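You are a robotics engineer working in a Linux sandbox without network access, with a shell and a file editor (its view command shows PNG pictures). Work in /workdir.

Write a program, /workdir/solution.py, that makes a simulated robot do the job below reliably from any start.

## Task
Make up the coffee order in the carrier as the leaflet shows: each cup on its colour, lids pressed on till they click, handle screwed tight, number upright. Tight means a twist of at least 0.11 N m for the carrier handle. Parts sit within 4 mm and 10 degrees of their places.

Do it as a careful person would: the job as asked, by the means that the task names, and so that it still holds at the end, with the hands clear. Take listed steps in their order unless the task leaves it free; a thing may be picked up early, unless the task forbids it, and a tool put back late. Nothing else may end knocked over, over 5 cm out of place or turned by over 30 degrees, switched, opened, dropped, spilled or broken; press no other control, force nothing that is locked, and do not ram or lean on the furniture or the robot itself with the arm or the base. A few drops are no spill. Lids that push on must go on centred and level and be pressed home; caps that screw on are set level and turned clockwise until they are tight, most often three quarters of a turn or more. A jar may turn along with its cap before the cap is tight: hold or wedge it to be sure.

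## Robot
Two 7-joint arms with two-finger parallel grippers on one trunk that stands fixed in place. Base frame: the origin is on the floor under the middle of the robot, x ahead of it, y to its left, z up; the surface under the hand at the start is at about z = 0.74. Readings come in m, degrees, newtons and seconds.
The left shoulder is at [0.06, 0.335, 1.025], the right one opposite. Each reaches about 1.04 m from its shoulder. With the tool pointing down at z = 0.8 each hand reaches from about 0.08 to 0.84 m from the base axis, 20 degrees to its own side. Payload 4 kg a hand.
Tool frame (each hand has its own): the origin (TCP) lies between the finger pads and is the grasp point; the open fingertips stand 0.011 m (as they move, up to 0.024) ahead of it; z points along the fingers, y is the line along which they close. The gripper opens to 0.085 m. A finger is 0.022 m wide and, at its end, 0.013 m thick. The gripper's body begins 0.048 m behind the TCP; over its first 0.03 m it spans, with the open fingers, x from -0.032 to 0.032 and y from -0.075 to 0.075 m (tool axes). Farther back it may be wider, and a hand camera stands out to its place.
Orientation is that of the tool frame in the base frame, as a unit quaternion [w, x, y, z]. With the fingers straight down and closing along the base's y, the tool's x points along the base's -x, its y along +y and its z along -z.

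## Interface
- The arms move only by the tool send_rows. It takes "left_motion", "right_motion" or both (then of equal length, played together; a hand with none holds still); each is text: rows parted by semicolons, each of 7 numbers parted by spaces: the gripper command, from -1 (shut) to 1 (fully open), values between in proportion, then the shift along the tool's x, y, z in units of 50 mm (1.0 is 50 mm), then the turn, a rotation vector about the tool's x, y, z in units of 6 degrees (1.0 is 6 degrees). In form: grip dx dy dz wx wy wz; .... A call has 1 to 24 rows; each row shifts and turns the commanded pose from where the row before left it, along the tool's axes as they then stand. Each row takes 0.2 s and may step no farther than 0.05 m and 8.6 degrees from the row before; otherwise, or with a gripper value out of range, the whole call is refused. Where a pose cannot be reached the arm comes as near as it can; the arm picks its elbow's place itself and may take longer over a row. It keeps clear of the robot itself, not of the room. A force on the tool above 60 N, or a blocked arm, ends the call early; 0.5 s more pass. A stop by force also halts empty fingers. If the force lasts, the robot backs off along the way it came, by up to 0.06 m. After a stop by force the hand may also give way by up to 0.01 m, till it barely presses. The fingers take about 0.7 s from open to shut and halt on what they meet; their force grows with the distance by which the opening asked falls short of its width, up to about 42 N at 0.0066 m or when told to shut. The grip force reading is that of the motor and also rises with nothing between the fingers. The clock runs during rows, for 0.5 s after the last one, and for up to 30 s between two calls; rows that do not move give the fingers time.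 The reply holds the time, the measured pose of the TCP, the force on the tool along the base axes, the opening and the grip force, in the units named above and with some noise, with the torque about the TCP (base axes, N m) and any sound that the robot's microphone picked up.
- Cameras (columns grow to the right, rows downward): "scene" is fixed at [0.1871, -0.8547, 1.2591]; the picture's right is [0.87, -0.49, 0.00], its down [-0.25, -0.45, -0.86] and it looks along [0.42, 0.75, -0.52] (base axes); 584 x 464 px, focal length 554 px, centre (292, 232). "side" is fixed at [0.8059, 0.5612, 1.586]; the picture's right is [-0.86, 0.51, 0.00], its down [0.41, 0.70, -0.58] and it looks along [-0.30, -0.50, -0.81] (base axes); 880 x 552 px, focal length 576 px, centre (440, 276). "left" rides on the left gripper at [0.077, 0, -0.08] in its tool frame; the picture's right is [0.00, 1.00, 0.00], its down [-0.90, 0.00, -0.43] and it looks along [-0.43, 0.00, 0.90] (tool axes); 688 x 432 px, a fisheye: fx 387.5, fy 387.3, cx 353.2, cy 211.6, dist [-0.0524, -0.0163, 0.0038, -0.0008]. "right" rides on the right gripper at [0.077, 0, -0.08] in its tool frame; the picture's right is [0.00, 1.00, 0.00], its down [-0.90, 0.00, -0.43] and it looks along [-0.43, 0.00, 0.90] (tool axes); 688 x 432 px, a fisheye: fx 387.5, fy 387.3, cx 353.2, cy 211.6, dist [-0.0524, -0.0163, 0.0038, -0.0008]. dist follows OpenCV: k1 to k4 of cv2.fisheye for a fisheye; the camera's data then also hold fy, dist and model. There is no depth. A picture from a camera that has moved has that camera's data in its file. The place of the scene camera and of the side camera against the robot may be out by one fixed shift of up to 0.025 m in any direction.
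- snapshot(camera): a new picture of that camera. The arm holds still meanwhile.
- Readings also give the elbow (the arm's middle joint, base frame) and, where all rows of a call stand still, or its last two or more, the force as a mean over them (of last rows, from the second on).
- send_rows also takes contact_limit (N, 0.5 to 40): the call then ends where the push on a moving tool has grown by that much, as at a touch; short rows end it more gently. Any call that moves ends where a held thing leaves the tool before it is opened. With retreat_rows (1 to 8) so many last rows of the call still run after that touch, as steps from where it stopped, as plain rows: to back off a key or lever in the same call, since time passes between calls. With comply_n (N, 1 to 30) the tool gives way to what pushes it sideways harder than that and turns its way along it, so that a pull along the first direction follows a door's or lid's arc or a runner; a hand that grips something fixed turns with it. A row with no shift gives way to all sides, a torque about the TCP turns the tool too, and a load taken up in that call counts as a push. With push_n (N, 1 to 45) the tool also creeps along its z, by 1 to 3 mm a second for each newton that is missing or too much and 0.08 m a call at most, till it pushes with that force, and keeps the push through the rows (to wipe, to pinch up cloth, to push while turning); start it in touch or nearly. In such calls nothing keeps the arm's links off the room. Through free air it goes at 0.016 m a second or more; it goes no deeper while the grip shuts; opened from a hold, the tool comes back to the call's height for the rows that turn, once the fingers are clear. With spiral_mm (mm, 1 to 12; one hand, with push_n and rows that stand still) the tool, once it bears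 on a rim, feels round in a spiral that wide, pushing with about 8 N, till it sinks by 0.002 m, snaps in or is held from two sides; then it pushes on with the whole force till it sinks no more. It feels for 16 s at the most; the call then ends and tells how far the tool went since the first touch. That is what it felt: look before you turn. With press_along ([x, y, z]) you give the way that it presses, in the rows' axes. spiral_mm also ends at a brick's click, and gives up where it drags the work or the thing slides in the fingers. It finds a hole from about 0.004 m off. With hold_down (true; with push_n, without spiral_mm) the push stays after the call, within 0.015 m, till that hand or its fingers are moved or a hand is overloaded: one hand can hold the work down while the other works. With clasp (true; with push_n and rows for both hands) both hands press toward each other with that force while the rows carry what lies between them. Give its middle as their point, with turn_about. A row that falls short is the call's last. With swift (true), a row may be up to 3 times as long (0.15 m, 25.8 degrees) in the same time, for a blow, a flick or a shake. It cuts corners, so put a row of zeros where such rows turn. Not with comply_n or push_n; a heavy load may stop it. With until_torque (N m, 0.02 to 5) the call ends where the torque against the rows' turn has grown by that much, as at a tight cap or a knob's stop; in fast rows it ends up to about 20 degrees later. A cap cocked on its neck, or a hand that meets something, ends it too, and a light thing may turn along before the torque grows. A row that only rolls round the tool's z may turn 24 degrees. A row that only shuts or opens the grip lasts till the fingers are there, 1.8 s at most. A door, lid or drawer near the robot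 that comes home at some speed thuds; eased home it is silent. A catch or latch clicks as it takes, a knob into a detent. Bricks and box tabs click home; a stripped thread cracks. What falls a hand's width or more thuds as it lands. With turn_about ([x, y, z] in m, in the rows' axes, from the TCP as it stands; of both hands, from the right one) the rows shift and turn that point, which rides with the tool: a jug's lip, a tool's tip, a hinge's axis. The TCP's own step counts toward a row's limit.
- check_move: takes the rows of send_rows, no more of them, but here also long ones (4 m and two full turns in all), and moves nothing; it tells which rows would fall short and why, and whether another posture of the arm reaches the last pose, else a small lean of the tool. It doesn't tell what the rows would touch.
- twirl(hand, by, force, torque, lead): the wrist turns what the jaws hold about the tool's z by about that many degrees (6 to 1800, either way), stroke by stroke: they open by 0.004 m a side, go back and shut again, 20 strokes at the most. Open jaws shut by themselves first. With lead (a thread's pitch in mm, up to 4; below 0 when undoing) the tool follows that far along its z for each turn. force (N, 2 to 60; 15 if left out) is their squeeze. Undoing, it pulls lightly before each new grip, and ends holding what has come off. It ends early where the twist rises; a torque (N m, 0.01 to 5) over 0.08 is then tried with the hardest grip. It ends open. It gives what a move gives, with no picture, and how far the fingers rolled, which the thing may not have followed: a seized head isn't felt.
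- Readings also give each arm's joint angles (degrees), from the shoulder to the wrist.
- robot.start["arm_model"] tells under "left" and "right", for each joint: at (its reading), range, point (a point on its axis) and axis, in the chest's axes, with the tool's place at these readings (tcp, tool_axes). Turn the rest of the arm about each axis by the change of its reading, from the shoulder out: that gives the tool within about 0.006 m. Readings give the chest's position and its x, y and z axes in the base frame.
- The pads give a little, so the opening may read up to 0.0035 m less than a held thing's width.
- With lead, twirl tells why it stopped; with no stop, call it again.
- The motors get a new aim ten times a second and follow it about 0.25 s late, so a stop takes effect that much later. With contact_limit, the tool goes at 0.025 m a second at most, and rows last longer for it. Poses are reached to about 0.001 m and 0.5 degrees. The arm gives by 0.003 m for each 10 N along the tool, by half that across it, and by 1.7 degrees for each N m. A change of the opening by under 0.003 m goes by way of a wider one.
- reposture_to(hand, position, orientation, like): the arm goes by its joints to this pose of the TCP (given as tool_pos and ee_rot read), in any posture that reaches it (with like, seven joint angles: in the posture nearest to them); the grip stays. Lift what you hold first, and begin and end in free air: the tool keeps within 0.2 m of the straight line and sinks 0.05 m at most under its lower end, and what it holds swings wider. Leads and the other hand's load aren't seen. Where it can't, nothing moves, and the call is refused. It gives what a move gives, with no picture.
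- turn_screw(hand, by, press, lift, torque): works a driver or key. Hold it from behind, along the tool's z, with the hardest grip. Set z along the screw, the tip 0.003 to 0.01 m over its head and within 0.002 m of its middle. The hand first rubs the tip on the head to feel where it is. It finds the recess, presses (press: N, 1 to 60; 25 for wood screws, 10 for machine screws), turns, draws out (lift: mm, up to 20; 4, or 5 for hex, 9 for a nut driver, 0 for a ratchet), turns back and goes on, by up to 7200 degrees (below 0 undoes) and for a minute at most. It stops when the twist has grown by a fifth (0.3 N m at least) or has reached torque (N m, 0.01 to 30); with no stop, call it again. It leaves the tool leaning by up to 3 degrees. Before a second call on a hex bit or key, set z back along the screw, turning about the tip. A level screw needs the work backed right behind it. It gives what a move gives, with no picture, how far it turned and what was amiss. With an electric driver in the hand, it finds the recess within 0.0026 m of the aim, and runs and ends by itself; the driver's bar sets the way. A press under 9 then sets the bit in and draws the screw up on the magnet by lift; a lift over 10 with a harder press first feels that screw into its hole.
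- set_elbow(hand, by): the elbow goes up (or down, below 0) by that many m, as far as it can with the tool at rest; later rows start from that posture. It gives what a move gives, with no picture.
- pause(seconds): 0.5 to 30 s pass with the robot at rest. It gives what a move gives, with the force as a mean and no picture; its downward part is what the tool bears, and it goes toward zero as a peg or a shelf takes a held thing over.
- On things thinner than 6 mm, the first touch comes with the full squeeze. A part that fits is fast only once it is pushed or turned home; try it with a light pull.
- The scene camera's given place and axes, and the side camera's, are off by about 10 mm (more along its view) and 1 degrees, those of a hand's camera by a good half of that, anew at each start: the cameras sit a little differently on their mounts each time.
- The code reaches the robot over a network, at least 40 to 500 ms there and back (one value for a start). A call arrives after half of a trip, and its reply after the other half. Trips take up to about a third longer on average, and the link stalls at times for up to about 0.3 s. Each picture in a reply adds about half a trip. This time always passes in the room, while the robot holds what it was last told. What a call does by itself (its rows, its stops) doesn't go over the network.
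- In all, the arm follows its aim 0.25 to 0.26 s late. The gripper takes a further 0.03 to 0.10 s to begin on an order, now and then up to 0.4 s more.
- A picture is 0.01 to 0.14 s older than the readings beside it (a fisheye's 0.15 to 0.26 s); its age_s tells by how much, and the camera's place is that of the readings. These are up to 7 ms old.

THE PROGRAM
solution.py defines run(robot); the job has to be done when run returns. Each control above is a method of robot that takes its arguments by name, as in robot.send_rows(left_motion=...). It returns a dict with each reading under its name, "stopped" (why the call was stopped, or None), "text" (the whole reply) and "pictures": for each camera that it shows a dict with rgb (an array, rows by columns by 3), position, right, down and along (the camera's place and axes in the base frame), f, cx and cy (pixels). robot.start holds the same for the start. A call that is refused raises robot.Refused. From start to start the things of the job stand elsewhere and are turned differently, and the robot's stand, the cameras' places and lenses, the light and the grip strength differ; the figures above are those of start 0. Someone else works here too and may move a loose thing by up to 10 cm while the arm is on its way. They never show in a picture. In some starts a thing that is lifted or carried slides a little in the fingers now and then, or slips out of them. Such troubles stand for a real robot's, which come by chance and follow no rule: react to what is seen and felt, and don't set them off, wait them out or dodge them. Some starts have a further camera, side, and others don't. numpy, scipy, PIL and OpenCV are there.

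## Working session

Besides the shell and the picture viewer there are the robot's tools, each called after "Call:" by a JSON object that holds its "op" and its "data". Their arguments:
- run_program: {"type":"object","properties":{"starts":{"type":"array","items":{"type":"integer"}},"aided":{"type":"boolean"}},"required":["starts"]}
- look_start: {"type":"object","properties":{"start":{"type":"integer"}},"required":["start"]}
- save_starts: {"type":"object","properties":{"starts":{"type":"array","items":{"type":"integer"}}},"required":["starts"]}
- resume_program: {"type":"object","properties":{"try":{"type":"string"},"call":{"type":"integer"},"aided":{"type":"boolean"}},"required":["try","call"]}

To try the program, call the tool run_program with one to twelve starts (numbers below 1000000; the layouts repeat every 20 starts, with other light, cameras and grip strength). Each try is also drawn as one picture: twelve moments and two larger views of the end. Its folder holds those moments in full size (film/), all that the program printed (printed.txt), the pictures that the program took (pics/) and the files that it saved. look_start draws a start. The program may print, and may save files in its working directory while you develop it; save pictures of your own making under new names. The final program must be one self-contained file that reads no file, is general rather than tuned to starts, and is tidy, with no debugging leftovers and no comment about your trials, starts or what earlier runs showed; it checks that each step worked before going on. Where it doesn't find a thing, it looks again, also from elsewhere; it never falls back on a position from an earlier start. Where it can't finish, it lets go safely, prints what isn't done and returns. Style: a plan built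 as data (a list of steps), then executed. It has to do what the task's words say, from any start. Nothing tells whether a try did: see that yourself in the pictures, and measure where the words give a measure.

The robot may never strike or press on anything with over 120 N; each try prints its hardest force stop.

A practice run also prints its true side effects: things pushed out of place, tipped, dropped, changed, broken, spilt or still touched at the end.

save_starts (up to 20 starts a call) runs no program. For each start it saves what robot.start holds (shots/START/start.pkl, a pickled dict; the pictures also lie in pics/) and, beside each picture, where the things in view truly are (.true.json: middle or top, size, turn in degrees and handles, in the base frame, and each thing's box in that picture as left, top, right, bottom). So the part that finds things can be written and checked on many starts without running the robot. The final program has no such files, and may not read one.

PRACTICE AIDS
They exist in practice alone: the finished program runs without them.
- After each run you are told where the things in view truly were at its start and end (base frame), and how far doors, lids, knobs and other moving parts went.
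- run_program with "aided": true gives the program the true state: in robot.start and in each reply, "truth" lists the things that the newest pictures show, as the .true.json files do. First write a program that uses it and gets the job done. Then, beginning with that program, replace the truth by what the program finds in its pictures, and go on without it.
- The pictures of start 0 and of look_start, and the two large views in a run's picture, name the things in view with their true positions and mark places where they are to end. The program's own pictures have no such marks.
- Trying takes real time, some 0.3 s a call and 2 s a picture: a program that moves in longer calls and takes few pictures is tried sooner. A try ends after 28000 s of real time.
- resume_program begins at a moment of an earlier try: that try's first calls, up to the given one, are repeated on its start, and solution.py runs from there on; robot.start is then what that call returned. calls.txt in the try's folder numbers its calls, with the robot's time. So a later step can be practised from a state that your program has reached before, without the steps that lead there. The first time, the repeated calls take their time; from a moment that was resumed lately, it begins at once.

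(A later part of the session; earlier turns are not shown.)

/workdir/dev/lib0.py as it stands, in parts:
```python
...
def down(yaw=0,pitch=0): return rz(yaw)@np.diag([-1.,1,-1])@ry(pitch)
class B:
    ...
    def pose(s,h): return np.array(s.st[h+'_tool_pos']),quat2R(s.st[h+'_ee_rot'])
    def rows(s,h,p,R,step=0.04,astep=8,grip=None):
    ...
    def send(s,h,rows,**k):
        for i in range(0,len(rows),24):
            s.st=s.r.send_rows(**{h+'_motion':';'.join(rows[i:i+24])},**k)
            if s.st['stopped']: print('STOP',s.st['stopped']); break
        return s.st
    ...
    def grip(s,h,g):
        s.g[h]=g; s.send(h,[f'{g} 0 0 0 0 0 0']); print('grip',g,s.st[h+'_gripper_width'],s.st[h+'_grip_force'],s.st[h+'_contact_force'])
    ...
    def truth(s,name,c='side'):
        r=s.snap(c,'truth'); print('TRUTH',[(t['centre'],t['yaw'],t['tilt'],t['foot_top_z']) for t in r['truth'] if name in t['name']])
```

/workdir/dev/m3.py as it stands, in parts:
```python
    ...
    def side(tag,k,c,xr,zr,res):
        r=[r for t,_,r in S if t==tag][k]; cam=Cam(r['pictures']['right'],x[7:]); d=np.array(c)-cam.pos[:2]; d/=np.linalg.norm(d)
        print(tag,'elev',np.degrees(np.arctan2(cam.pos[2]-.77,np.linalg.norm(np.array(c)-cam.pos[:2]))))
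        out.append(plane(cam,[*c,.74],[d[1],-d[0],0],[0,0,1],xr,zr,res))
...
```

```bash
cd /workdir; cat $(ls -d runs/* | tail -1)/printed.txt | head -14 | cut -c1-250
```

```text
back 45.4 [ 0.4915 -0.0298  0.8676] yaw -98.6 J7 7.9 F [-0.7, 0.1, -0.1] M [-0.03, 0.02, 0.01] 0.0534 0.0 None []
grip -0.2 0.0372 11.9 [1.9, -1.2, -0.3]
grip 48.3 [ 0.4909 -0.0295  0.8673] yaw -98.8 J7 7.7 F [1.9, -1.2, -0.3] M [0.02, -0.02, 0.0] 0.0372 11.9 None []
turn 57.1 [ 0.4904 -0.0292  0.8637] yaw -13.6 J7 -176.5 F [-1.2, -0.5, -4.4] M [-0.04, 0.03, 0.0] 0.0376 16.0 None []
grip 0.25 0.0538 0.1 [-0.1, 0.6, 0.3]
back 63.5 [ 0.4905 -0.0298  0.8659] yaw -85.4 J7 23.6 F [0.7, 0.3, -0.2] M [-0.02, 0.0, 0.02] 0.0538 0.1 None []
grip -0.2 0.0377 12.0 [-1.5, 0.2, -0.1]
grip 66.4 [ 0.4905 -0.0291  0.8658] yaw -85.5 J7 23.7 F [-1.5, 0.2, -0.1] M [0.0, 0.0, 0.02] 0.0377 12.0 None []
STOP stopped in row 12 (right hand): the force on the tool passed its limit at 60 N (the readings are from after the stop); the commanded pose is now the measured one
turn 74.9 [ 0.4933 -0.0317  0.8357] yaw -11.6 J7 -176.7 F [-0.2, 0.4, 0.2] M [-0.03, 0.05, 0.02] 0.0396 16.0 stopped in row 12 (right hand): the force on the tool passed its limit at 60 N (the readings are from after the stop); the commanded pose is 
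TRUTH [([0.505, -0.027, 0.756], 103.0, 0, [0.741, 0.771]), ([0.491, -0.031, 0.812], 22.0, 0, [0.754, 0.869])]
slow 76.4 [ 0.4932 -0.0317  0.8361] yaw -11.5 J7 -176.5 F [-0.3, 1.7, 0.4] M [0.05, 0.02, 0.01] 0.0403 16.6 None ['stops so far: 1, the hardest at 60 N']
slow 77.4 [ 0.4932 -0.0317  0.8361] yaw -11.5 J7 -176.5 F [0.3, 0.9, 0.2] M [0.04, 0.01, -0.02] 0.0403 17.2 None ['stops so far: 1, the hardest at 60 N']
slow 78.4 [ 0.4932 -0.0317  0.8361] yaw -11.5 J7 -176.5 F [0.4, 0.3, 0.3] M [0.06, 0.04, 0.03] 0.0403 16.8 None ['stops so far: 1, the hardest at 60 N']
```

```bash
cd /workdir; cat dev/lib0.py > solution.py; cat >> solution.py <<'E'
def run(robot):
    b=B(robot); h='right'
    def st(tag): 
        s=b.st; p,R=b.pose(h); print(tag,s['clock'],p,'yaw',round(np.degrees(np.arctan2(-R[0,1],R[1,1])),1),'J7',s[h+'_joint angles'][6],'F',s[h+'_contact_force'][2],'M',s[h+'_moment'][2],s[h+'_gripper_width'],s[h+'_grip_force'],s['stopped'],[l for l in s['text'].split('\n') if not l.startswith(('left','right','chest','clock','stopped'))])
    P=np.array([0.4909,-0.0299,0.8713])
    for k in range(3):
        b.send(h,['0.25 0 0 0 0 0 -4']*(12 if k==0 else 12)); st('back')
        p,R=b.pose(h); P[2]=0.870-0.002*k; b.g[h]=0.25; b.send(h,b.rows(h,P,R)); 
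        b.grip(h,-0.3)
        b.send(h,['-0.3 0 0 0 0 0 4']*(12 if k<2 else 10),push_n=6,until_torque=0.12); st('turn')
        if b.st['stopped'] or k==2: break
        b.grip(h,0.25)
    b.truth('carrier')
    for k in range(16):
        b.send(h,['-0.3 0 0 0 0 0 0.8'],push_n=10); st('slow')
        if abs(b.st[h+'_moment'][2])>0.7: break
    b.grip(h,0.25)
    b.truth('carrier')
E
```

```text
(no output)
```

Call:
{"op": "resume_program", "data": {"try": "004_start0", "call": 29, "aided": true}}

```text
start 0: the program ran to its end; ended at 103 s after 25 calls; force stops 0; side effects: none; picture: runs/007_start0/film.png
truly, at the start (base frame, m): cup carrier middle [0.506, -0.026, 0.754], turned 103.0 degrees; red espresso cup middle [0.428, 0.201, 0.771], turned -167.0 degrees; green espresso cup middle [0.576, 0.294, 0.771], turned -146.0 degrees; blue espresso cup middle [0.458, 0.308, 0.771], turned -167.0 degrees; yellow espresso cup middle [0.723, 0.374, 0.771], turned -81.0 degrees; milk portion middle [0.508, 0.207, 0.753], turned -25.0 degrees; wrapped biscuit middle [0.685, -0.218, 0.784], turned -90.0 degrees; milk portion middle [0.854, 0.284, 0.753], turned -169.0 degrees; wrapped biscuit middle [0.685, -0.283, 0.784], turned -90.0 degrees; number tag middle [0.685, -0.146, 0.784], turned -90.0 degrees; espresso lid middle [0.445, -0.465, 0.748], turned 127.0 degrees; espresso lid middle [0.741, -0.444, 0.748], turned 50.0 degrees; espresso lid middle [0.439, -0.279, 0.748], turned 72.0 degrees; espresso lid middle [0.616, -0.409, 0.748], turned -145.0 degrees; carrier handle middle [0.513, -0.255, 0.797], turned 66.0 degrees; wooden caddy middle [0.685, -0.188, 0.755], turned -90.0 degrees
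truly, at the end (base frame, m): cup carrier middle [0.506, -0.026, 0.754], turned 103.0 degrees; red espresso cup middle [0.428, 0.201, 0.771], turned -167.0 degrees; green espresso cup middle [0.576, 0.294, 0.771], turned -146.0 degrees; blue espresso cup middle [0.458, 0.308, 0.771], turned -167.0 degrees; yellow espresso cup middle [0.723, 0.374, 0.771], turned -81.0 degrees; milk portion middle [0.508, 0.207, 0.753], turned -25.0 degrees; wrapped biscuit middle [0.685, -0.218, 0.784], turned -90.0 degrees; milk portion middle [0.854, 0.284, 0.753], turned -169.0 degrees; wrapped biscuit middle [0.685, -0.283, 0.784], turned -90.0 degrees; number tag middle [0.685, -0.146, 0.784], turned -90.0 degrees; espresso lid middle [0.445, -0.465, 0.748], turned 127.0 degrees; espresso lid middle [0.741, -0.444, 0.748], turned 50.0 degrees; espresso lid middle [0.439, -0.279, 0.748], turned 72.0 degrees; espresso lid middle [0.616, -0.409, 0.748], turned -145.0 degrees; carrier handle middle [0.491, -0.029, 0.809], turned 96.0 degrees; wooden caddy middle [0.685, -0.188, 0.755], turned -90.0 degrees
back 47.0 [ 0.4915 -0.0296  0.8679] yaw -2.2 J7 103.4 F -0.1 M 0.01 0.0534 0.0 None []
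grip -0.3 0.0376 40.9 [0.1, 0.4, 1.8]
turn 58.1 [ 0.4911 -0.0296  0.8683] yaw 69.6 J7 -140.1 F 4.9 M 0.03 0.0376 40.6 None []
grip 0.25 0.0526 0.1 [0.3, 0.0, -0.3]
back 64.9 [ 0.4909 -0.0296  0.8646] yaw -2.6 J7 98.8 F 0.0 M 0.01 0.0526 0.1 None []
grip -0.3 0.0375 40.8 [0.0, 1.0, -0.6]
turn 76.1 [ 0.4908 -0.0299  0.867 ] yaw 69.3 J7 -146.1 F 5.7 M 0.02 0.0375 41.1 None []
grip 0.25 0.0538 0.1 [1.6, 0.4, 0.1]
back 82.9 [ 0.4906 -0.0302  0.8637] yaw -2.3 J7 95.6 F 0.3 M 0.01 0.0538 0.0 None []
grip -0.3 0.0371 41.2 [-1.3, 0.8, -0.1]
turn 92.8 [ 0.4915 -0.0297  0.8648] yaw 117.5 J7 -113.4 F 5.2 M 0.0 0.0371 40.4 None []
TRUTH [([0.506, -0.026, 0.754], 103.0, 0, [0.74, 0.769]), ([0.491, -0.029, 0.809], 130.0, 0, [0.751, 0.866])]
slow 94.2 [ 0.4915 -0.0297  0.8648] yaw 112.8 J7 -117.2 F 7.2 M 0.02 0.0371 40.5 None []
slow 95.2 [ 0.4915 -0.0297  0.8647] yaw 108.0 J7 -121.0 F 10.9 M 0.05 0.0371 40.8 None []
slow 96.2 [ 0.4915 -0.0297  0.8647] yaw 103.1 J7 -124.9 F 11.6 M 0.07 0.0371 40.4 None []
slow 97.2 [ 0.4915 -0.0297  0.8646] yaw 98.4 J7 -128.7 F 10.1 M 0.12 0.0371 41.1 None []
slow 98.2 [ 0.4914 -0.0295  0.8646] yaw 93.6 J7 -132.7 F 9.4 M 0.14 0.0371 40.3 None []
slow 99.3 [ 0.4915 -0.0296  0.8646] yaw 89.0 J7 -136.5 F 9.8 M 0.19 0.0371 40.7 None []
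slow 100.2 [ 0.4915 -0.0296  0.8646] yaw 84.1 J7 -140.4 F 8.8 M 0.18 0.0371 40.9 None []
slow 101.2 [ 0.4915 -0.0288  0.8643] yaw 80.6 J7 -143.5 F 9.1 M 0.88 0.0376 42.0 None []
grip 0.25 0.0529 0.1 [-0.3, 0.7, -0.2]
TRUTH [([0.506, -0.026, 0.754], 103.0, 0, [0.74, 0.769]), ([0.491, -0.029, 0.809], 96.0, 0, [0.751, 0.866])]
```

```bash
cd /workdir; cat $(ls -d runs/* | tail -1)/printed.txt | head -16 | cut -c1-250
```

```text
back 47.0 [ 0.4915 -0.0296  0.8679] yaw -2.2 J7 103.4 F -0.1 M 0.01 0.0534 0.0 None []
grip -0.3 0.0376 40.9 [0.1, 0.4, 1.8]
turn 58.1 [ 0.4911 -0.0296  0.8683] yaw 69.6 J7 -140.1 F 4.9 M 0.03 0.0376 40.6 None []
grip 0.25 0.0526 0.1 [0.3, 0.0, -0.3]
back 64.9 [ 0.4909 -0.0296  0.8646] yaw -2.6 J7 98.8 F 0.0 M 0.01 0.0526 0.1 None []
grip -0.3 0.0375 40.8 [0.0, 1.0, -0.6]
turn 76.1 [ 0.4908 -0.0299  0.867 ] yaw 69.3 J7 -146.1 F 5.7 M 0.02 0.0375 41.1 None []
grip 0.25 0.0538 0.1 [1.6, 0.4, 0.1]
back 82.9 [ 0.4906 -0.0302  0.8637] yaw -2.3 J7 95.6 F 0.3 M 0.01 0.0538 0.0 None []
grip -0.3 0.0371 41.2 [-1.3, 0.8, -0.1]
turn 92.8 [ 0.4915 -0.0297  0.8648] yaw 117.5 J7 -113.4 F 5.2 M 0.0 0.0371 40.4 None []
TRUTH [([0.506, -0.026, 0.754], 103.0, 0, [0.74, 0.769]), ([0.491, -0.029, 0.809], 130.0, 0, [0.751, 0.866])]
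slow 94.2 [ 0.4915 -0.0297  0.8648] yaw 112.8 J7 -117.2 F 7.2 M 0.02 0.0371 40.5 None []
slow 95.2 [ 0.4915 -0.0297  0.8647] yaw 108.0 J7 -121.0 F 10.9 M 0.05 0.0371 40.8 None []
slow 96.2 [ 0.4915 -0.0297  0.8647] yaw 103.1 J7 -124.9 F 11.6 M 0.07 0.0371 40.4 None []
slow 97.2 [ 0.4915 -0.0297  0.8646] yaw 98.4 J7 -128.7 F 10.1 M 0.12 0.0371 41.1 None []
```

```bash
mkdir -p /workdir/src; cd /workdir/src; cat > a_head.py <<'E'
"""Make up the coffee order in the carrier, in the order of the leaflet.

The hand cameras survey the table and are calibrated on the carrier's coloured rings. Each part
is then looked at, gripped, looked at again in the fingers, lowered by touch and checked.
Lengths are in metres and angles in degrees. A pose is a 4 x 4 matrix in the base frame, and a
thing's origin is the middle of its foot.
"""
from dataclasses import dataclass, field
from typing import NamedTuple

import cv2
import numpy as np
from scipy import ndimage
from scipy.optimize import least_squares
from scipy.spatial.transform import Rotation


class Trouble(Exception):
    """A step did not go as it should."""


# ---------------------------------------------------------------- poses

def frame(position=(0, 0, 0), turn=(0, 0, 0)):
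    """The pose with this position and rotation vector."""
    pose = np.eye(4)
    pose[:3, :3] = Rotation.from_rotvec(turn, degrees=True).as_matrix()
    pose[:3, 3] = position
    return pose


def upright(x, y, z, yaw=0.0):
    return frame((x, y, z), (0, 0, yaw))


def inverse(pose):
    return np.linalg.inv(pose)


def apply(pose, points):
    """Points, given in the axes of one or many poses, in the base frame."""
    turned = np.asarray(points, float) @ np.swapaxes(pose[..., :3, :3], -1, -2)
    return turned + (pose[..., None, :3, 3] if pose.ndim > 2 else pose[:3, 3])


def shifted(pose, by):
    moved = pose.copy()
    moved[..., :3, 3] += by
    return moved


def at_height(pose, z):
    moved = pose.copy()
    moved[..., 2, 3] = z
    return moved


def turn_between(a, b):
    """The rotation vector that takes pose a to pose b, in the axes of a."""
    return Rotation.from_matrix(a[:3, :3].T @ b[:3, :3]).as_rotvec(degrees=True)


def gap(a, b):
    return float(np.linalg.norm(a[:3, 3] - b[:3, 3]))


def wrap(angle):
    return (angle + 180.0) % 360.0 - 180.0


def unit(vectors):
    return vectors / (np.linalg.norm(vectors, axis=-1, keepdims=True) + 1e-12)


def yaw_of(pose):
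    return float(np.degrees(np.arctan2(pose[1, 0], pose[0, 0])))


def tilt_of(pose):
    return float(np.degrees(np.arccos(np.clip(pose[2, 2], -1, 1))))


def tool_pose(position, heading, pitch=0.0):
    """Fingers down, the camera's side towards the heading, the tips pitched towards that side."""
    heading, pitch = np.broadcast_arrays(np.radians(heading), np.radians(pitch))
    ch, sh, cp, sp = np.cos(heading), np.sin(heading), np.cos(pitch), np.sin(pitch)
    pose = np.zeros(heading.shape + (4, 4))
    pose[..., :3, 0] = np.stack([ch * cp, sh * cp, sp], -1)
    pose[..., :3, 1] = np.stack([sh, -ch, 0 * ch], -1)
    pose[..., :3, 2] = np.stack([ch * sp, sh * sp, -cp], -1)
    pose[..., :3, 3] = position
    pose[..., 3, 3] = 1
    return pose


def heading_of(pose):
    return np.degrees(np.arctan2(pose[..., 0, 1], -pose[..., 1, 1]))


def pitch_of(pose):
    return np.degrees(np.arctan2(pose[..., 2, 0], -pose[..., 2, 2]))


E
cat > b_things.py <<'E'
# ---------------------------------------------------------------- the things and the hand

def circle(radius, z, x=0.0, y=0.0, count=48):
    angle = np.linspace(0, 2 * np.pi, count, endpoint=False)
    return np.stack([x + radius * np.cos(angle), y + radius * np.sin(angle), z + 0 * angle], -1)


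def cone(r0, r1, z0, z1, x=0.0, y=0.0):
    return np.vstack([circle(r0, z0, x, y), circle(r1, z1, x, y)])


def block(xs, ys, zs, spacing=1.0):
    """Points on the faces of a box with these ranges."""
    ticks = [np.linspace(lo, hi, int(np.ceil(abs(hi - lo) / spacing)) + 1) for lo, hi in (xs, ys, zs)]
    grid = np.stack(np.meshgrid(*ticks, indexing="ij"), -1)
    outside = np.ones(grid.shape[:3], bool)
    outside[1:-1, 1:-1, 1:-1] = False
    return grid[outside]


def brick(length, depth, z0, z1, x=0.0, y=0.0):
    return block((x - length / 2, x + length / 2), (y - depth / 2, y + depth / 2), (z0, z1))


TABLE_Z = 0.74
WELLS = {"red": (-0.074, 0.044), "green": (0.074, 0.044), "blue": (-0.074, -0.044), "yellow": (0.074, -0.044)}
RING_RADIUS, RING_Z, FLOOR_Z = 0.0302, 0.029, 0.005
MILK_WELL_Y, SLOT_Y, BISCUIT_SLOT_X = 0.058, -0.101, 0.074
PIN_TOP, THREAD_START, THREAD_END = 0.027, 0.017, 0.011
CADDY_SLOTS = (("tag", -0.042), ("biscuit", 0.030), ("biscuit", 0.095))
CADDY_FLOOR = 0.014
LEAFLET_WIDTH, LEAFLET_HEIGHT, LEAFLET_LEAN = 0.42, 0.265, 0.15

# Each kind of thing as a list of convex pieces.
SHAPES = {
    "cup": [cone(0.022, 0.030, 0, 0.062)],
    "lid": [cone(0.0335, 0.0335, 0, 0.006), cone(0.026, 0.026, 0.006, 0.016)],
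    "milk": [cone(0.013, 0.0155, 0, 0.025), cone(0.018, 0.018, 0.025, 0.026)],
    "handle": [cone(0.0112, 0.0112, 0, 0.02), cone(0.0065, 0.0065, 0.02, 0.06),
               cone(0.0065, 0.0065, 0.06, 0.098), cone(0.019, 0.019, 0.098, 0.115)],
    "biscuit": [brick(0.028, 0.010, 0, 0.06)],
    "tag": [brick(0.050, 0.003, 0, 0.06)],
    "carrier": [brick(0.236, 0.206, 0, FLOOR_Z, y=-0.015), cone(0.0045, 0.0045, 0, PIN_TOP),
                brick(0.058, 0.0114, 0, 0.025, y=SLOT_Y)]
    + [cone(0.032, 0.032, 0, RING_Z, x, y) for x, y in WELLS.values()]
    + [cone(0.0195, 0.0195, 0, 0.017, y=s * MILK_WELL_Y) for s in (-1, 1)]
    + [brick(0.037, 0.0186, 0, 0.027, s * BISCUIT_SLOT_X, SLOT_Y) for s in (-1, 1)],
    "caddy": [brick(0.26, 0.06, 0, CADDY_FLOOR), cone(0.005, 0.005, 0, 0.03, x=-0.105)]
    + [brick(0.058 if kind == "tag" else 0.037, 0.0114 if kind == "tag" else 0.0186, 0, 0.03, x)
       for kind, x in CADDY_SLOTS],
    "leaflet": [brick(LEAFLET_WIDTH, LEAFLET_LEAN / 20, 0, LEAFLET_HEIGHT * (i + 1) / 20, y=LEAFLET_LEAN * (i + 0.5) / 20)
                for i in range(20)] + [brick(LEAFLET_WIDTH, 0.05, 0, LEAFLET_HEIGHT, y=LEAFLET_LEAN + 0.025)],
}
ROUND = ("cup", "lid", "milk", "handle")


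@dataclass(eq=False)
class Thing:
    kind: str
    pose: np.ndarray
    colour: str = ""
    seat: np.ndarray = None     # its pose in the carrier, once it is there

    @property
    def name(self):
        return f"{self.colour} {self.kind}".strip()

    def pieces(self):
        return [apply(self.pose, piece) for piece in SHAPES[self.kind]]


FULL_OPENING = 0.085
CAMERA_PLACE, CAMERA_PITCH = np.array([0.077, 0.0, -0.08]), 25.5


def tip_depth(opening):
    """How far the fingertips stand ahead of the TCP."""
    return float(np.sqrt(0.0575 ** 2 - (opening / 2 - 0.0057) ** 2)) - 0.033


def hand_pieces(opening, spacing=1.0):
    """The hand as convex pieces in the tool frame; the first two are the fingers."""
    tip, y = tip_depth(opening), opening / 2
    one_side = [
        block((-0.011, 0.011), (y, y + 0.013), (tip - 0.042, tip), spacing / 2),
        block((-0.014, 0.014), (y, y + 0.031), (tip - 0.058, tip - 0.040), spacing),
        np.vstack([block((-0.0195, 0.0195), (at - 0.008, at + 0.008), (z, z), spacing) for at, z in
                   np.linspace((y + 0.008, tip - 0.042), (0.016, -0.078), 5)]),
        block((-0.014, 0.014), (0.056, 0.075), (-0.092, -0.033), spacing)]
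    return [piece * (1, side, 1) for piece in one_side for side in (1, -1)] + [
        block((-0.022, 0.022), (-0.06, 0.06), (-0.1, -0.048), spacing),
        block((-0.038, 0.038), (-0.038, 0.038), (-0.2, -0.1), spacing * 1.5),
        block((-0.057, -0.034), (-0.018, 0.018), (-0.128, -0.083), spacing),
        block((0.036, 0.098), (-0.017, 0.017), (-0.125, -0.081), spacing),
        block((0.03, 0.082), (-0.048, 0.048), (-0.17, -0.135), spacing * 1.5)]


class Relief:
    """The height of everything that stands on the table, for judging clearances."""
    CELL, CORNER, SIZE = 0.002, np.array([0.0, -0.9]), (900, 640)
    MARGINS = (0.002, 0.004, 0.008, 0.012, 0.018, 0.026)

    def __init__(self, things, table_z):
        self.table_z = table_z
        self.heights = np.zeros(self.SIZE, np.float32)
        self.grown = {0: self.heights}
        for piece in sorted((p for thing in things for p in thing.pieces()), key=lambda p: p[:, 2].max()):
            outline = np.round((piece[:, :2] - self.CORNER) / self.CELL * 16).astype(np.int32)
            cv2.fillConvexPoly(self.heights, cv2.convexHull(outline), float(piece[:, 2].max()), shift=4)

    def under(self, points, margin=0):
        """The greatest height within the margin around each point."""
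        if margin not in self.grown:
            across = 2 * round(margin / self.CELL) + 1
            disc = cv2.getStructuringElement(cv2.MORPH_ELLIPSE, (across, across))
            self.grown[margin] = cv2.dilate(self.heights, disc)
        cell = ((points[..., :2] - self.CORNER) / self.CELL + 0.5).astype(np.int32)
        return self.grown[margin][cell[..., 1].clip(0, self.SIZE[0] - 1), cell[..., 0].clip(0, self.SIZE[1] - 1)]

    def room(self, poses, opening):
        """For each tool pose, the margin by which the hand can come straight down to it."""
        pieces = hand_pieces(opening, 0.012)
        points = apply(poses, np.vstack(pieces))
        headroom = np.where(np.arange(points.shape[1]) < 2 * len(pieces[0]), 0.0, 0.6)
        room = np.full(len(poses), -1.0)
        free = np.flatnonzero((points[..., 2] > self.table_z + 0.001 + 0.015 * headroom).all(1))
        for margin in self.MARGINS:
            free = free[(points[free, :, 2] > self.under(points[free], margin) + margin * headroom).all(1)]
            room[free] = margin
        return room

    def hides(self, eye, points):
        """Whether something stands between each point and the eye."""
        towards = unit(eye - points)
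        line = points[:, None] + np.linspace(0.004, 0.16, 40)[None, :, None] * towards[:, None]
        return ((line[..., 2] < self.under(line)) & (line[..., 2] < eye[2])).any(1)


E
cat > d_arm.py <<'E'
# ---------------------------------------------------------------- the arms

UPPER_ARM, FOREARM, WRIST_TO_TCP = 0.4208, 0.3145, 0.3095
ROW_SHIFT, ROW_TURN = 0.05, 6.0
SAFE_HEIGHT = 0.15      # fingertips this far over the table pass everything but the leaflet


class Link:
    """The robot and its newest readings."""

    def __init__(self, robot):
        self.robot = robot
        self.readings = dict(robot.start)

    def call(self, control, **arguments):
        try:
            reply = getattr(self.robot, control)(**arguments)
        except self.robot.Refused as refusal:
            raise Trouble(f"the robot refused a call: {refusal}")
        self.readings.update(reply)
        return reply


class Arm:
    def __init__(self, link, side):
        self.link, self.side = link, side
        model = link.robot.start["arm_model"][side]
        self.shoulder = np.array(link.readings["chest position"]) + model["point"][1]
        self.roll_sign = -np.sign(np.dot(model["axis"][6], model["tool_axes"][2]))
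        self.outward = 1 if side == "left" else -1
        self.opening = self.width if self.width > 0.002 else FULL_OPENING
        self.opening = min(self.opening, FULL_OPENING)
        self.mount = None       # the camera's true pose in its stated one, once it is calibrated
        self.load = None        # the thing in the fingers
        self.hold = None        # its pose in the tool frame

    def reading(self, name):
        return self.link.readings[f"{self.side}_{name}"]

    @property
    def width(self):
        return self.reading("gripper_width")

    @property
    def pose(self):
        w, x, y, z = self.reading("ee_rot")
        return frame(self.reading("tool_pos"), Rotation.from_quat([x, y, z, w]).as_rotvec(degrees=True))

    def azimuth(self, poses):
        away = poses[..., :2, 3] - self.shoulder[:2]
        return np.degrees(np.arctan2(away[..., 1], away[..., 0]))

    def posture(self, poses):
        """For each tool pose, the degrees that the joints have to spare and the wrist's roll."""
        ahead, across = poses[:, None, :3, 2], poses[:, None, :3, 1]
        span = poses[:, None, :3, 3] - WRIST_TO_TCP * ahead - self.shoulder
        length = np.linalg.norm(span, axis=-1, keepdims=True)
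        bend = (length[..., 0] ** 2 - UPPER_ARM ** 2 - FOREARM ** 2) / (2 * UPPER_ARM * FOREARM)
        elbow_angle = np.degrees(np.arccos(bend.clip(-1, 1))) - 500 * (bend - 1).clip(0)
        along = unit(span)
        sideways = unit(np.cross(along, [0, 0, 1.0]))
        swivel = np.arange(-40, 41, 10)
        out = (np.cos(np.radians(swivel))[:, None] * np.cross(sideways, along)
               + np.sin(np.radians(swivel))[:, None] * sideways)
        foot = ((length ** 2 + UPPER_ARM ** 2 - FOREARM ** 2) / (2 * length)).clip(0, UPPER_ARM)
        forearm = unit(span - foot * along - np.sqrt(UPPER_ARM ** 2 - foot ** 2) * out)
        wrist_angle = np.degrees(np.arccos((forearm * ahead).sum(-1).clip(-1, 1)))
        hinge = unit(np.cross(forearm, ahead))
        roll = np.degrees(np.arctan2((np.cross(hinge, across) * ahead).sum(-1), -(hinge * across).sum(-1)))
        wrist_twist = np.degrees(np.arccos((hinge * np.cross(out, along)).sum(-1).clip(-1, 1)))
        spare = np.minimum.reduce(np.broadcast_arrays(
            elbow_angle - 12, 140 - elbow_angle, wrist_angle - 12, 113 - wrist_angle,
            170 - np.abs(roll), 110 - wrist_twist)) - 0.25 * np.abs(swivel)
        best = np.arange(len(poses)), spare.argmax(1)
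        return spare[best], roll[best]

    def winding(self, pose, roll):
        """The pose's heading, counted through so that the wrist need not pass its stop."""
        nearby = self.azimuth(pose) + roll
        return float(nearby + wrap(heading_of(pose) - nearby))

    def sweep(self, start, goal, first, last):
        """Close poses on the straight line between two poses whose windings are given."""
        count = int(np.ceil(max(gap(start, goal) / 0.015, abs(last - first) / 6,
                                abs(pitch_of(goal) - pitch_of(start)) / 6, 1))) + 1
        return tool_pose(np.linspace(start[:3, 3], goal[:3, 3], count), np.linspace(first, last, count),
                         np.linspace(pitch_of(start), pitch_of(goal), count))

    def routes(self, goal, relief, floor=0.0):
        """Ways to the goal that are clear and in reach, lowest first: up, across and down."""
        start = self.pose
        first = self.winding(start, self.roll_sign * self.reading("joint angles")[6])
        last = self.winding(goal, self.posture(goal[None])[1][0])
        body = hand_pieces(self.opening, 0.02)
        if self.load:
            body += [apply(self.hold, piece) for piece in SHAPES[self.load.kind]]
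        body = np.vstack(body)
        middle = (start[:3, 3] + goal[:3, 3]) / 2
        inward = unit((self.shoulder - middle) * (1, 1, 0))
        lowest = max(min(start[2, 3], goal[2, 3]), floor)
        for z in np.arange(lowest, max(lowest, relief.table_z + 0.36) + 0.01, 0.015):
            a, b = at_height(start, max(z, start[2, 3])), at_height(goal, max(z, goal[2, 3]))
            for detour in (None, 0.0, 0.1, 0.2, -0.1):
                if detour is None:
                    legs = [self.sweep(a, b, first, last)]
                else:
                    via = at_height(tool_pose(middle + detour * inward, (first + last) / 2), z)
                    legs = [self.sweep(a, via, first, (first + last) / 2), self.sweep(via, b, (first + last) / 2, last)]
                across = np.vstack(legs)
                off_end = np.minimum(*(np.linalg.norm(across[:, :2, 3] - end[:2, 3], axis=1)
                                       + np.abs(wrap(heading_of(across) - heading_of(end))) / 600 for end in (a, b)))
                points = apply(across, body)
                top = np.where(off_end[:, None] < 0.02, relief.under(points, 0.002), relief.under(points, 0.018) + 0.012)
                if (points[..., 2] > np.maximum(top, relief.table_z + 0.012)).all() \
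                        and (self.posture(across[off_end > 0.02])[0] > -3).all():
                    yield [self.sweep(start, a, first, first)] + legs + [self.sweep(b, goal, last, last)]

    def row(self, shift=(0, 0, 0), turn=(0, 0, 0)):
        numbers = [2 * self.opening / FULL_OPENING - 1, *np.divide(shift, ROW_SHIFT), *np.divide(turn, ROW_TURN)]
        return " ".join(f"{number:.5f}" for number in numbers)

    def rows(self, poses):
        """The rows that take the tool from where it is through these poses."""
        chain = [self.pose, *poses]
        return [self.row((inverse(a) @ b)[:3, 3], turn_between(a, b)) for a, b in zip(chain, chain[1:])]

    def send(self, rows, **options):
        """Play the rows; the reply is that of the last call, or of the one that was stopped."""
        for i in range(0, len(rows), 24):
            reply = self.link.call("send_rows", **{f"{self.side}_motion": "; ".join(rows[i:i + 24])}, **options)
            if reply["stopped"]:
                break
        return reply

    def steps(self, legs, stride, ease):
        """The legs cut into row-sized steps, with short steps at both ends of each if eased."""
        poses = []
        for leg in legs:
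            first = heading_of(leg[0])
            last = first + wrap(np.diff(heading_of(leg))).sum()
            size = max(gap(leg[0], leg[-1]) / stride, np.hypot(last - first, pitch_of(leg[-1]) - pitch_of(leg[0])) / 7.8)
            if size < 0.02:
                continue
            weights = np.ones(int(np.ceil(size)))
            if ease:
                weights = np.r_[0.4, np.ones(int(np.ceil(max(size - 0.8, 0)))), 0.4]
            share = np.cumsum(weights) / weights.sum()
            poses += list(tool_pose(leg[0, :3, 3] + share[:, None] * (leg[-1, :3, 3] - leg[0, :3, 3]),
                                    first + share * (last - first),
                                    pitch_of(leg[0]) + share * (pitch_of(leg[-1]) - pitch_of(leg[0]))))
        return poses

    def can_follow(self, poses):
        every = max(1, int(np.ceil(len(poses) / 22)))
        rows = self.rows(poses[every - 1:-1:every] + poses[-1:])
        return "short" not in self.link.call("check_move", **{f"{self.side}_motion": "; ".join(rows)})["text"]

    def travel(self, goal, relief, floor=0.0):
        """Go to the goal over and round whatever is in the way, and come to rest there."""
        for _, legs in zip(range(6), self.routes(goal, relief, floor)):
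            poses = self.steps(legs, 0.036 if self.load else 0.046, bool(self.load)) or [goal]
            if self.can_follow(poses):
                stopped = self.send(self.rows(poses) + [self.row()] * 2)["stopped"]
                if stopped or gap(self.pose, goal) > 0.008 or np.linalg.norm(turn_between(self.pose, goal)) > 3:
                    raise Trouble(f"the {self.side} hand did not arrive ({stopped})")
                return
        raise Trouble(f"the {self.side} hand has no clear way")

    def straight(self, goal, stride=0.03, rest=0, **options):
        """A short straight move."""
        start = self.pose
        turn = turn_between(start, goal)
        count = int(np.ceil(max(gap(start, goal) / stride, np.linalg.norm(turn) / 6, 1)))
        poses = [shifted(start @ frame(turn=turn * share), (goal[:3, 3] - start[:3, 3]) * share)
                 for share in np.arange(1, count + 1) / count]
        return self.send(self.rows(poses) + [self.row()] * rest, **options)

    def settle(self, goal, tolerance=0.0006):
        """Correct the small errors that a move leaves."""
        for _ in range(3):
            if np.linalg.norm(self.pose[:2, 3] - goal[:2, 3]) < tolerance and gap(self.pose, goal) < 2 * tolerance:
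                break
            self.straight(goal)

    def set_opening(self, opening):
        self.opening = float(np.clip(opening, 0, FULL_OPENING))
        return self.send([self.row()])


E
cat > /workdir/dev/t_post.py <<'E'
import re,pickle,glob
exec(open('/workdir/src/a_head.py').read()+open('/workdir/src/b_things.py').read()+open('/workdir/src/d_arm.py').read())
class R: start=pickle.load(open('/workdir/shots/0/start.pkl','rb'))
L=Link(R); arms={s:Arm(L,s) for s in ('left','right')}
for s,a in arms.items(): print(s,a.roll_sign,a.posture(a.pose[None]),a.reading('joint angles'),heading_of(a.pose),a.winding(a.pose,a.roll_sign*a.reading('joint angles')[6]))
for p,y,pt,J in [((0.54,-0.026,0.885),0,25,'72.8,-66,35.9,42.7,108.3,131'),((0.472,-0.026,0.885),-180,25,'108.8, 23.7, 27.9, -65'),((0.506,-0.06,0.885),-90,25,'97.2, 26.8, 42.3, 45.6'),((0.8049,0.08,0.9772),0,-35,'15.1, 56.9, 71.8, 137'),((0.5898,-0.3939,0.8175),-30,-35,'120.4, 29.6, -6.5, 113'),((0.6411,-0.409,0.82),-180,-30,'short'),((0.4931,-0.0194,1.0069),-260,20,'58.6, -15.3, 93.2, -104')]:
    print(arms['right'].posture(tool_pose(p,y+180,pt)[None]),J)
print(len(np.vstack(hand_pieces(0.06,0.012))),len(np.vstack(hand_pieces(0.06,0.02))))
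E
python3 /workdir/dev/t_post.py
```

```text
left -1.0 (array([28.54069785]), array([-136.45930215])) [4.7, 19.6, -31.4, 86.3, 10.4, 76.9, 143.1] 180.0 -180.00000000000003
right 1.0 (array([22.983421]), array([134.69636874])) [-21.3, 32.1, -57.3, 86.7, 27.4, 76.2, 141.4] 180.0 180.0
(array([9.59130435]), array([152.79130547])) 72.8,-66,35.9,42.7,108.3,131
(array([27.29951613]), array([-96.53273364])) 108.8, 23.7, 27.9, -65
(array([37.47554886]), array([111.19845227])) 97.2, 26.8, 42.3, 45.6
(array([-5.30982513]), array([143.25144776])) 15.1, 56.9, 71.8, 137
(array([2.20914376]), array([47.62414684])) 120.4, 29.6, -6.5, 113
(array([-37.01828092]), array([6.94695578])) short
(array([18.86353791]), array([-125.70392729])) 58.6, -15.3, 93.2, -104
1246 562
```

```bash
cd /workdir/src; cat > e_grip.py <<'E'
# ---------------------------------------------------------------- choosing a grip

class Grip(NamedTuple):
    width: float        # of the thing between the pads
    opening: float      # of the fingers round it
    squeeze: float      # by how much less than the width they are asked to open
    pinch: float        # height over the thing's foot at which the pads meet it
    tips: float         # least height of the fingertips over its foot
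    entry: float        # how far over its seat it is just free of the carrier


GRIPS = {
    "handle": Grip(0.038, 0.058, 0.008, 0.107, 0.093, 0.013),
    "milk": Grip(0.036, 0.048, 0.004, 0.0255, 0.0145, 0.014),
    "cup": Grip(0.060, 0.076, 0.004, 0.061, 0.038, 0.026),
    "lid": Grip(0.052, 0.072, 0.006, 0.013, 0.0068, 0.008),
    "biscuit": Grip(0.028, 0.042, 0.004, 0.048, 0.034, 0.025),
    "tag": Grip(0.050, 0.063, 0.004, 0.048, 0.034, 0.023),
}
PITCHES = (0, -8, 8, -14, 14, -20, 20, -27, 27, -35, 35)
HEADINGS = np.arange(0, 360, 10.0)


class Transfer(NamedTuple):
    """How one hand takes a thing from where it is to its place."""
    score: float
    arm: Arm
    grip: Grip
    take: np.ndarray    # the tool's pose as it grips
    put: np.ndarray     # its pose as it lets go


def grasp(grip, heading, pitch):
    """The tool's pose in the axes of the thing that it grips."""
    pose = tool_pose((0, 0, grip.pinch), heading, pitch)
    past = (grip.pinch - grip.tips - 0.011 * abs(np.sin(np.radians(pitch)))) / np.cos(np.radians(pitch))
    return shifted(pose, pose[:3, 2] * (max(past, 0.002) - tip_depth(grip.width)))


def hover_z(table_z):
    return table_z + SAFE_HEIGHT + 0.02


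def merit(arm, poses, room, table_z):
    """How good each pose is to work in and to come down to; -inf where it will not do."""
    spare, roll = arm.posture(poses)
    spare = np.minimum(spare, arm.posture(at_height(poses, hover_z(table_z)))[0])
    value = 2.2 * np.log(np.maximum(room, 1e-4) / 0.026) + np.minimum(spare, 18) / 6
    return np.where((room > 0) & (spare > 0), value, -np.inf), roll


def transfers(arms, thing, seat, relief):
    """The ways to take the thing to the seat, best first."""
    grip, found = GRIPS[thing.kind], []
    spins = np.array([upright(0, 0, 0, yaw) for yaw in (HEADINGS if thing.kind in ROUND else (0, 180))])
    for pitch in PITCHES:
        hold = spins @ grasp(grip, 90, pitch)
        takes, puts = thing.pose @ hold, seat @ hold
        take_room, put_room = relief.room(takes, grip.opening), relief.room(puts, grip.opening)
        for arm in arms:
            take_merit, take_roll = merit(arm, takes, take_room, relief.table_z)
            put_merit, put_roll = merit(arm, puts, put_room, relief.table_z)
            roll_now = arm.roll_sign * arm.reading("joint angles")[6]
            score = (take_merit[:, None] + put_merit - abs(pitch) / 9 - np.abs(take_roll[:, None] - put_roll) / 150
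                     - np.abs(take_roll - roll_now)[:, None] / 250 + 3 * arm.outward * thing.pose[1, 3])
            if thing.kind not in ROUND:
                score -= 8 * (1 - np.eye(2))    # the side that faced the customer is to face outward
            i, j = np.unravel_index(score.argmax(), score.shape)
            if np.isfinite(score[i, j]):
                found.append(Transfer(float(score[i, j]), arm, grip, takes[i], puts[j]))
    return sorted(found, key=lambda transfer: -transfer.score)


E
cat > /workdir/dev/truthworld.py <<'E'
def from_truth(t):
    n=t['name']; kind={'cup carrier':'carrier','carrier handle':'handle','wooden caddy':'caddy','order leaflet':'leaflet','number tag':'tag','wrapped biscuit':'biscuit','milk portion':'milk','espresso lid':'lid'}.get(n,'cup' if 'espresso cup' in n else None)
    if kind is None: return None
    c=t['centre']; pose=upright(c[0],c[1],c[2]-t['size'][2]/2,t['yaw'])
    if kind=='carrier': pose=pose@upright(0,0.015,0)
    if kind=='leaflet': pose=pose@upright(0,-0.0965,0)
    if abs(pose[2,3]-0.74)<0.0015: pose[2,3]=0.74
    th=Thing(kind,pose,n.split()[0] if kind=='cup' else ''); th.tilt=t['tilt']; return th
E
cat > /workdir/dev/t_plan.py <<'E'
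import re,pickle,glob,json,time
exec(''.join(open(f'/workdir/src/{n}.py').read() for n in ('a_head','b_things','d_arm','e_grip'))+open('/workdir/dev/truthworld.py').read())
for st in range(20):
    class R: start=pickle.load(open(f'/workdir/shots/{st}/start.pkl','rb'))
    L=Link(R); arms=[Arm(L,s) for s in ('left','right')]
    th={}
    for f in glob.glob(f'/workdir/shots/{st}/pics/*.true.json'):
        for t in json.load(open(f))['things']: th[(t['name'],tuple(t['centre']))]=t
    T=[from_truth(t) for t in th.values()]; car=[t for t in T if t.kind=='carrier'][0]
    seats=[('handle','',(0,0,.011)),('milk','',(0,.058,.005)),('milk','',(0,-.058,.005))]+[('cup',c,(*p,.005)) for c,p in WELLS.items()]+[('lid','',(*p,.062)) for c,p in WELLS.items()]+[('biscuit','',(s*.074,SLOT_Y,.005)) for s in (1,-1)]+[('tag','',(0,SLOT_Y,.005))]
    out=[];t0=time.time()
    for k,c,p in seats:
        t=[t for t in T if t.kind==k and t.colour==c and t.seat is None][0]
        rel=Relief([o for o in T if o is not t],0.74); seat=car.pose@upright(*p)
        tr=transfers(arms,t,seat,rel)
        if tr: a=tr[0]; out.append(f"{k[0]}{a.arm.side[0].upper()}{pitch_of(a.take):.0f}:{rel.room(a.take[None],a.grip.opening)[0]*1000:.0f}/{rel.room(a.put[None],a.grip.opening)[0]*1000:.0f}")
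        else: out.append(k+' NONE')
        t.seat=upright(*p); t.pose=seat
    print(st,' '.join(out),round(time.time()-t0,1))
E
python3 /workdir/dev/t_plan.py
```

```text
0 hR0:26/26 mL-8:18/4 mL20:26/4 cL0:26/26 cL0:26/26 cL0:26/26 cL0:26/26 lR0:26/26 lR0:26/26 lR0:26/26 lR0:26/26 bR0:12/12 bR0:26/12 tR0:26/12 4.7
1 hR0:26/26 milk NONE mL20:26/4 cL27:26/26 cR0:26/26 cL0:26/26 cL-20:26/26 lR0:26/26 lR0:26/26 lR0:26/26 lR0:26/26 bR8:8/12 bR8:26/12 tR8:26/12 4.5
2 hR0:26/26 mL8:26/4 mL-8:26/4 cL0:26/26 cL0:26/26 cL0:26/26 cL0:26/26 lL0:26/26 lR8:26/26 lR0:26/26 lR0:26/26 bR0:12/12 bR0:26/12 tR0:26/12 4.6
3 hR0:26/26 milk NONE mL-8:26/4 cL0:26/26 cL14:26/8 cL0:26/26 cR-8:26/26 lR8:26/26 lR0:26/26 lR20:26/26 lR0:26/26 bR0:12/12 bR0:26/12 tR0:26/12 4.5
4 hL0:26/26 mL8:26/4 mL-8:26/4 cL8:26/26 cL0:26/26 cL0:26/26 cL0:26/26 lR0:26/26 lL0:26/26 lR0:26/26 lR0:26/26 bR0:8/12 bR0:26/12 tR0:26/12 4.7
5 hL-14:26/26 mL8:26/4 mL-8:26/4 cL0:26/26 cL0:26/26 cL0:26/26 cL0:26/26 lR0:26/26 lR0:26/26 lR0:26/26 lR0:26/26 bR0:8/12 bR0:26/12 tR0:26/12 4.3
6 hR-8:26/26 mL8:26/4 mL-8:26/4 cL8:26/26 cL0:26/26 cL0:26/26 cL0:26/26 lL0:26/26 lR8:26/26 lR-8:26/26 lR0:26/26 bR0:12/12 bR0:26/12 tR0:26/12 4.4
7 hR0:26/26 mL-8:26/4 mL-8:26/4 cL0:26/26 cL0:26/26 cL0:26/26 cL0:26/26 lR0:26/26 lR0:26/26 lR0:26/26 lR0:26/26 bR0:12/12 bR0:26/12 tR0:26/12 4.3
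8 hL0:26/26 mL8:26/4 mL-8:26/4 cR0:26/26 cL0:26/26 cL0:26/26 cL0:26/26 lR8:26/26 lR20:26/26 lR0:26/26 lR0:26/26 bR0:12/12 bR0:26/12 tR0:26/12 4.5
9 hR0:26/26 mL8:26/4 mL-8:26/4 cL0:26/26 cL0:26/26 cL0:26/26 cL0:26/26 lL0:26/26 lR14:26/26 lR0:26/26 lR0:26/26 bR0:12/12 bR0:26/12 tR0:26/12 4.4
10 hR0:26/26 mL8:26/4 mL-8:26/4 cL0:26/26 cL8:26/18 cL0:26/26 cL0:26/26 lR0:26/26 lR0:26/26 lR8:26/26 lR0:26/26 bR0:12/12 bR0:26/12 tR0:26/12 4.4
11 hR0:26/26 mL8:26/4 mL-8:26/4 cL8:26/26 cL0:26/26 cL0:26/26 cL0:26/26 lR8:26/26 lR-20:26/26 lR0:26/26 lR8:26/26 bR0:12/12 bR0:26/12 tR0:26/12 4.3
12 hR0:26/26 mL8:26/4 mL-8:26/4 cL0:26/26 cL0:26/26 cL0:26/26 cL0:26/26 lR-8:26/26 lR0:26/26 lR0:26/26 lR0:26/26 bR0:12/12 bR0:26/12 tR0:26/12 4.4
13 hL-14:26/26 mR8:26/4 mL8:26/4 cL0:26/26 cL0:26/26 cL0:26/26 cL0:26/26 lR0:26/26 lR8:26/26 lR-8:26/26 lR0:26/26 bR0:12/12 bR0:26/12 tR0:26/12 4.2
14 hR0:26/26 mL-8:26/4 mL8:26/4 cL0:26/26 cL0:26/26 cL0:26/26 cL0:26/26 lR8:26/26 lR0:26/26 lR0:26/26 lR0:26/26 bR0:12/12 bR0:26/12 tR0:26/12 4.5
15 hR0:26/26 mR-8:26/4 mL-8:26/4 cL0:26/26 cR35:26/26 cL0:26/26 cL-27:26/26 lR0:26/26 lR0:26/26 lR0:26/26 lR0:26/26 bR0:12/12 bR0:26/12 tR0:26/12 4.4
16 hR0:26/26 mL8:26/4 mL-8:18/4 cL0:26/26 cL0:26/26 cL0:26/26 cL0:26/26 lR0:26/26 lR8:26/26 lR0:26/26 lR0:26/26 bR0:8/12 bR0:26/12 tR0:26/12 4.5
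17 hR-8:26/26 mR-8:26/4 mL-8:26/4 cL0:26/26 cR0:26/26 cL-8:26/26 cL-14:26/26 lR0:26/26 lR0:26/26 lR20:26/26 lR0:26/26 bR0:12/12 bR0:26/12 tR0:26/12 4.5
18 hR0:26/26 mL-8:26/4 mL-8:26/4 cL0:26/26 cL0:26/26 cL0:26/26 cL0:26/26 lR8:26/26 lR0:26/26 lR0:26/26 lR0:26/26 bR8:12/12 bR8:26/12 tR8:26/12 4.6
19 hR0:26/26 mL8:26/4 mL-8:26/4 cL8:26/18 cL0:26/26 cL0:26/26 cL0:26/26 lR0:26/26 lR8:26/26 lR0:26/26 lR0:26/26 bR0:12/12 bR0:26/12 tR0:26/12 4.4
```

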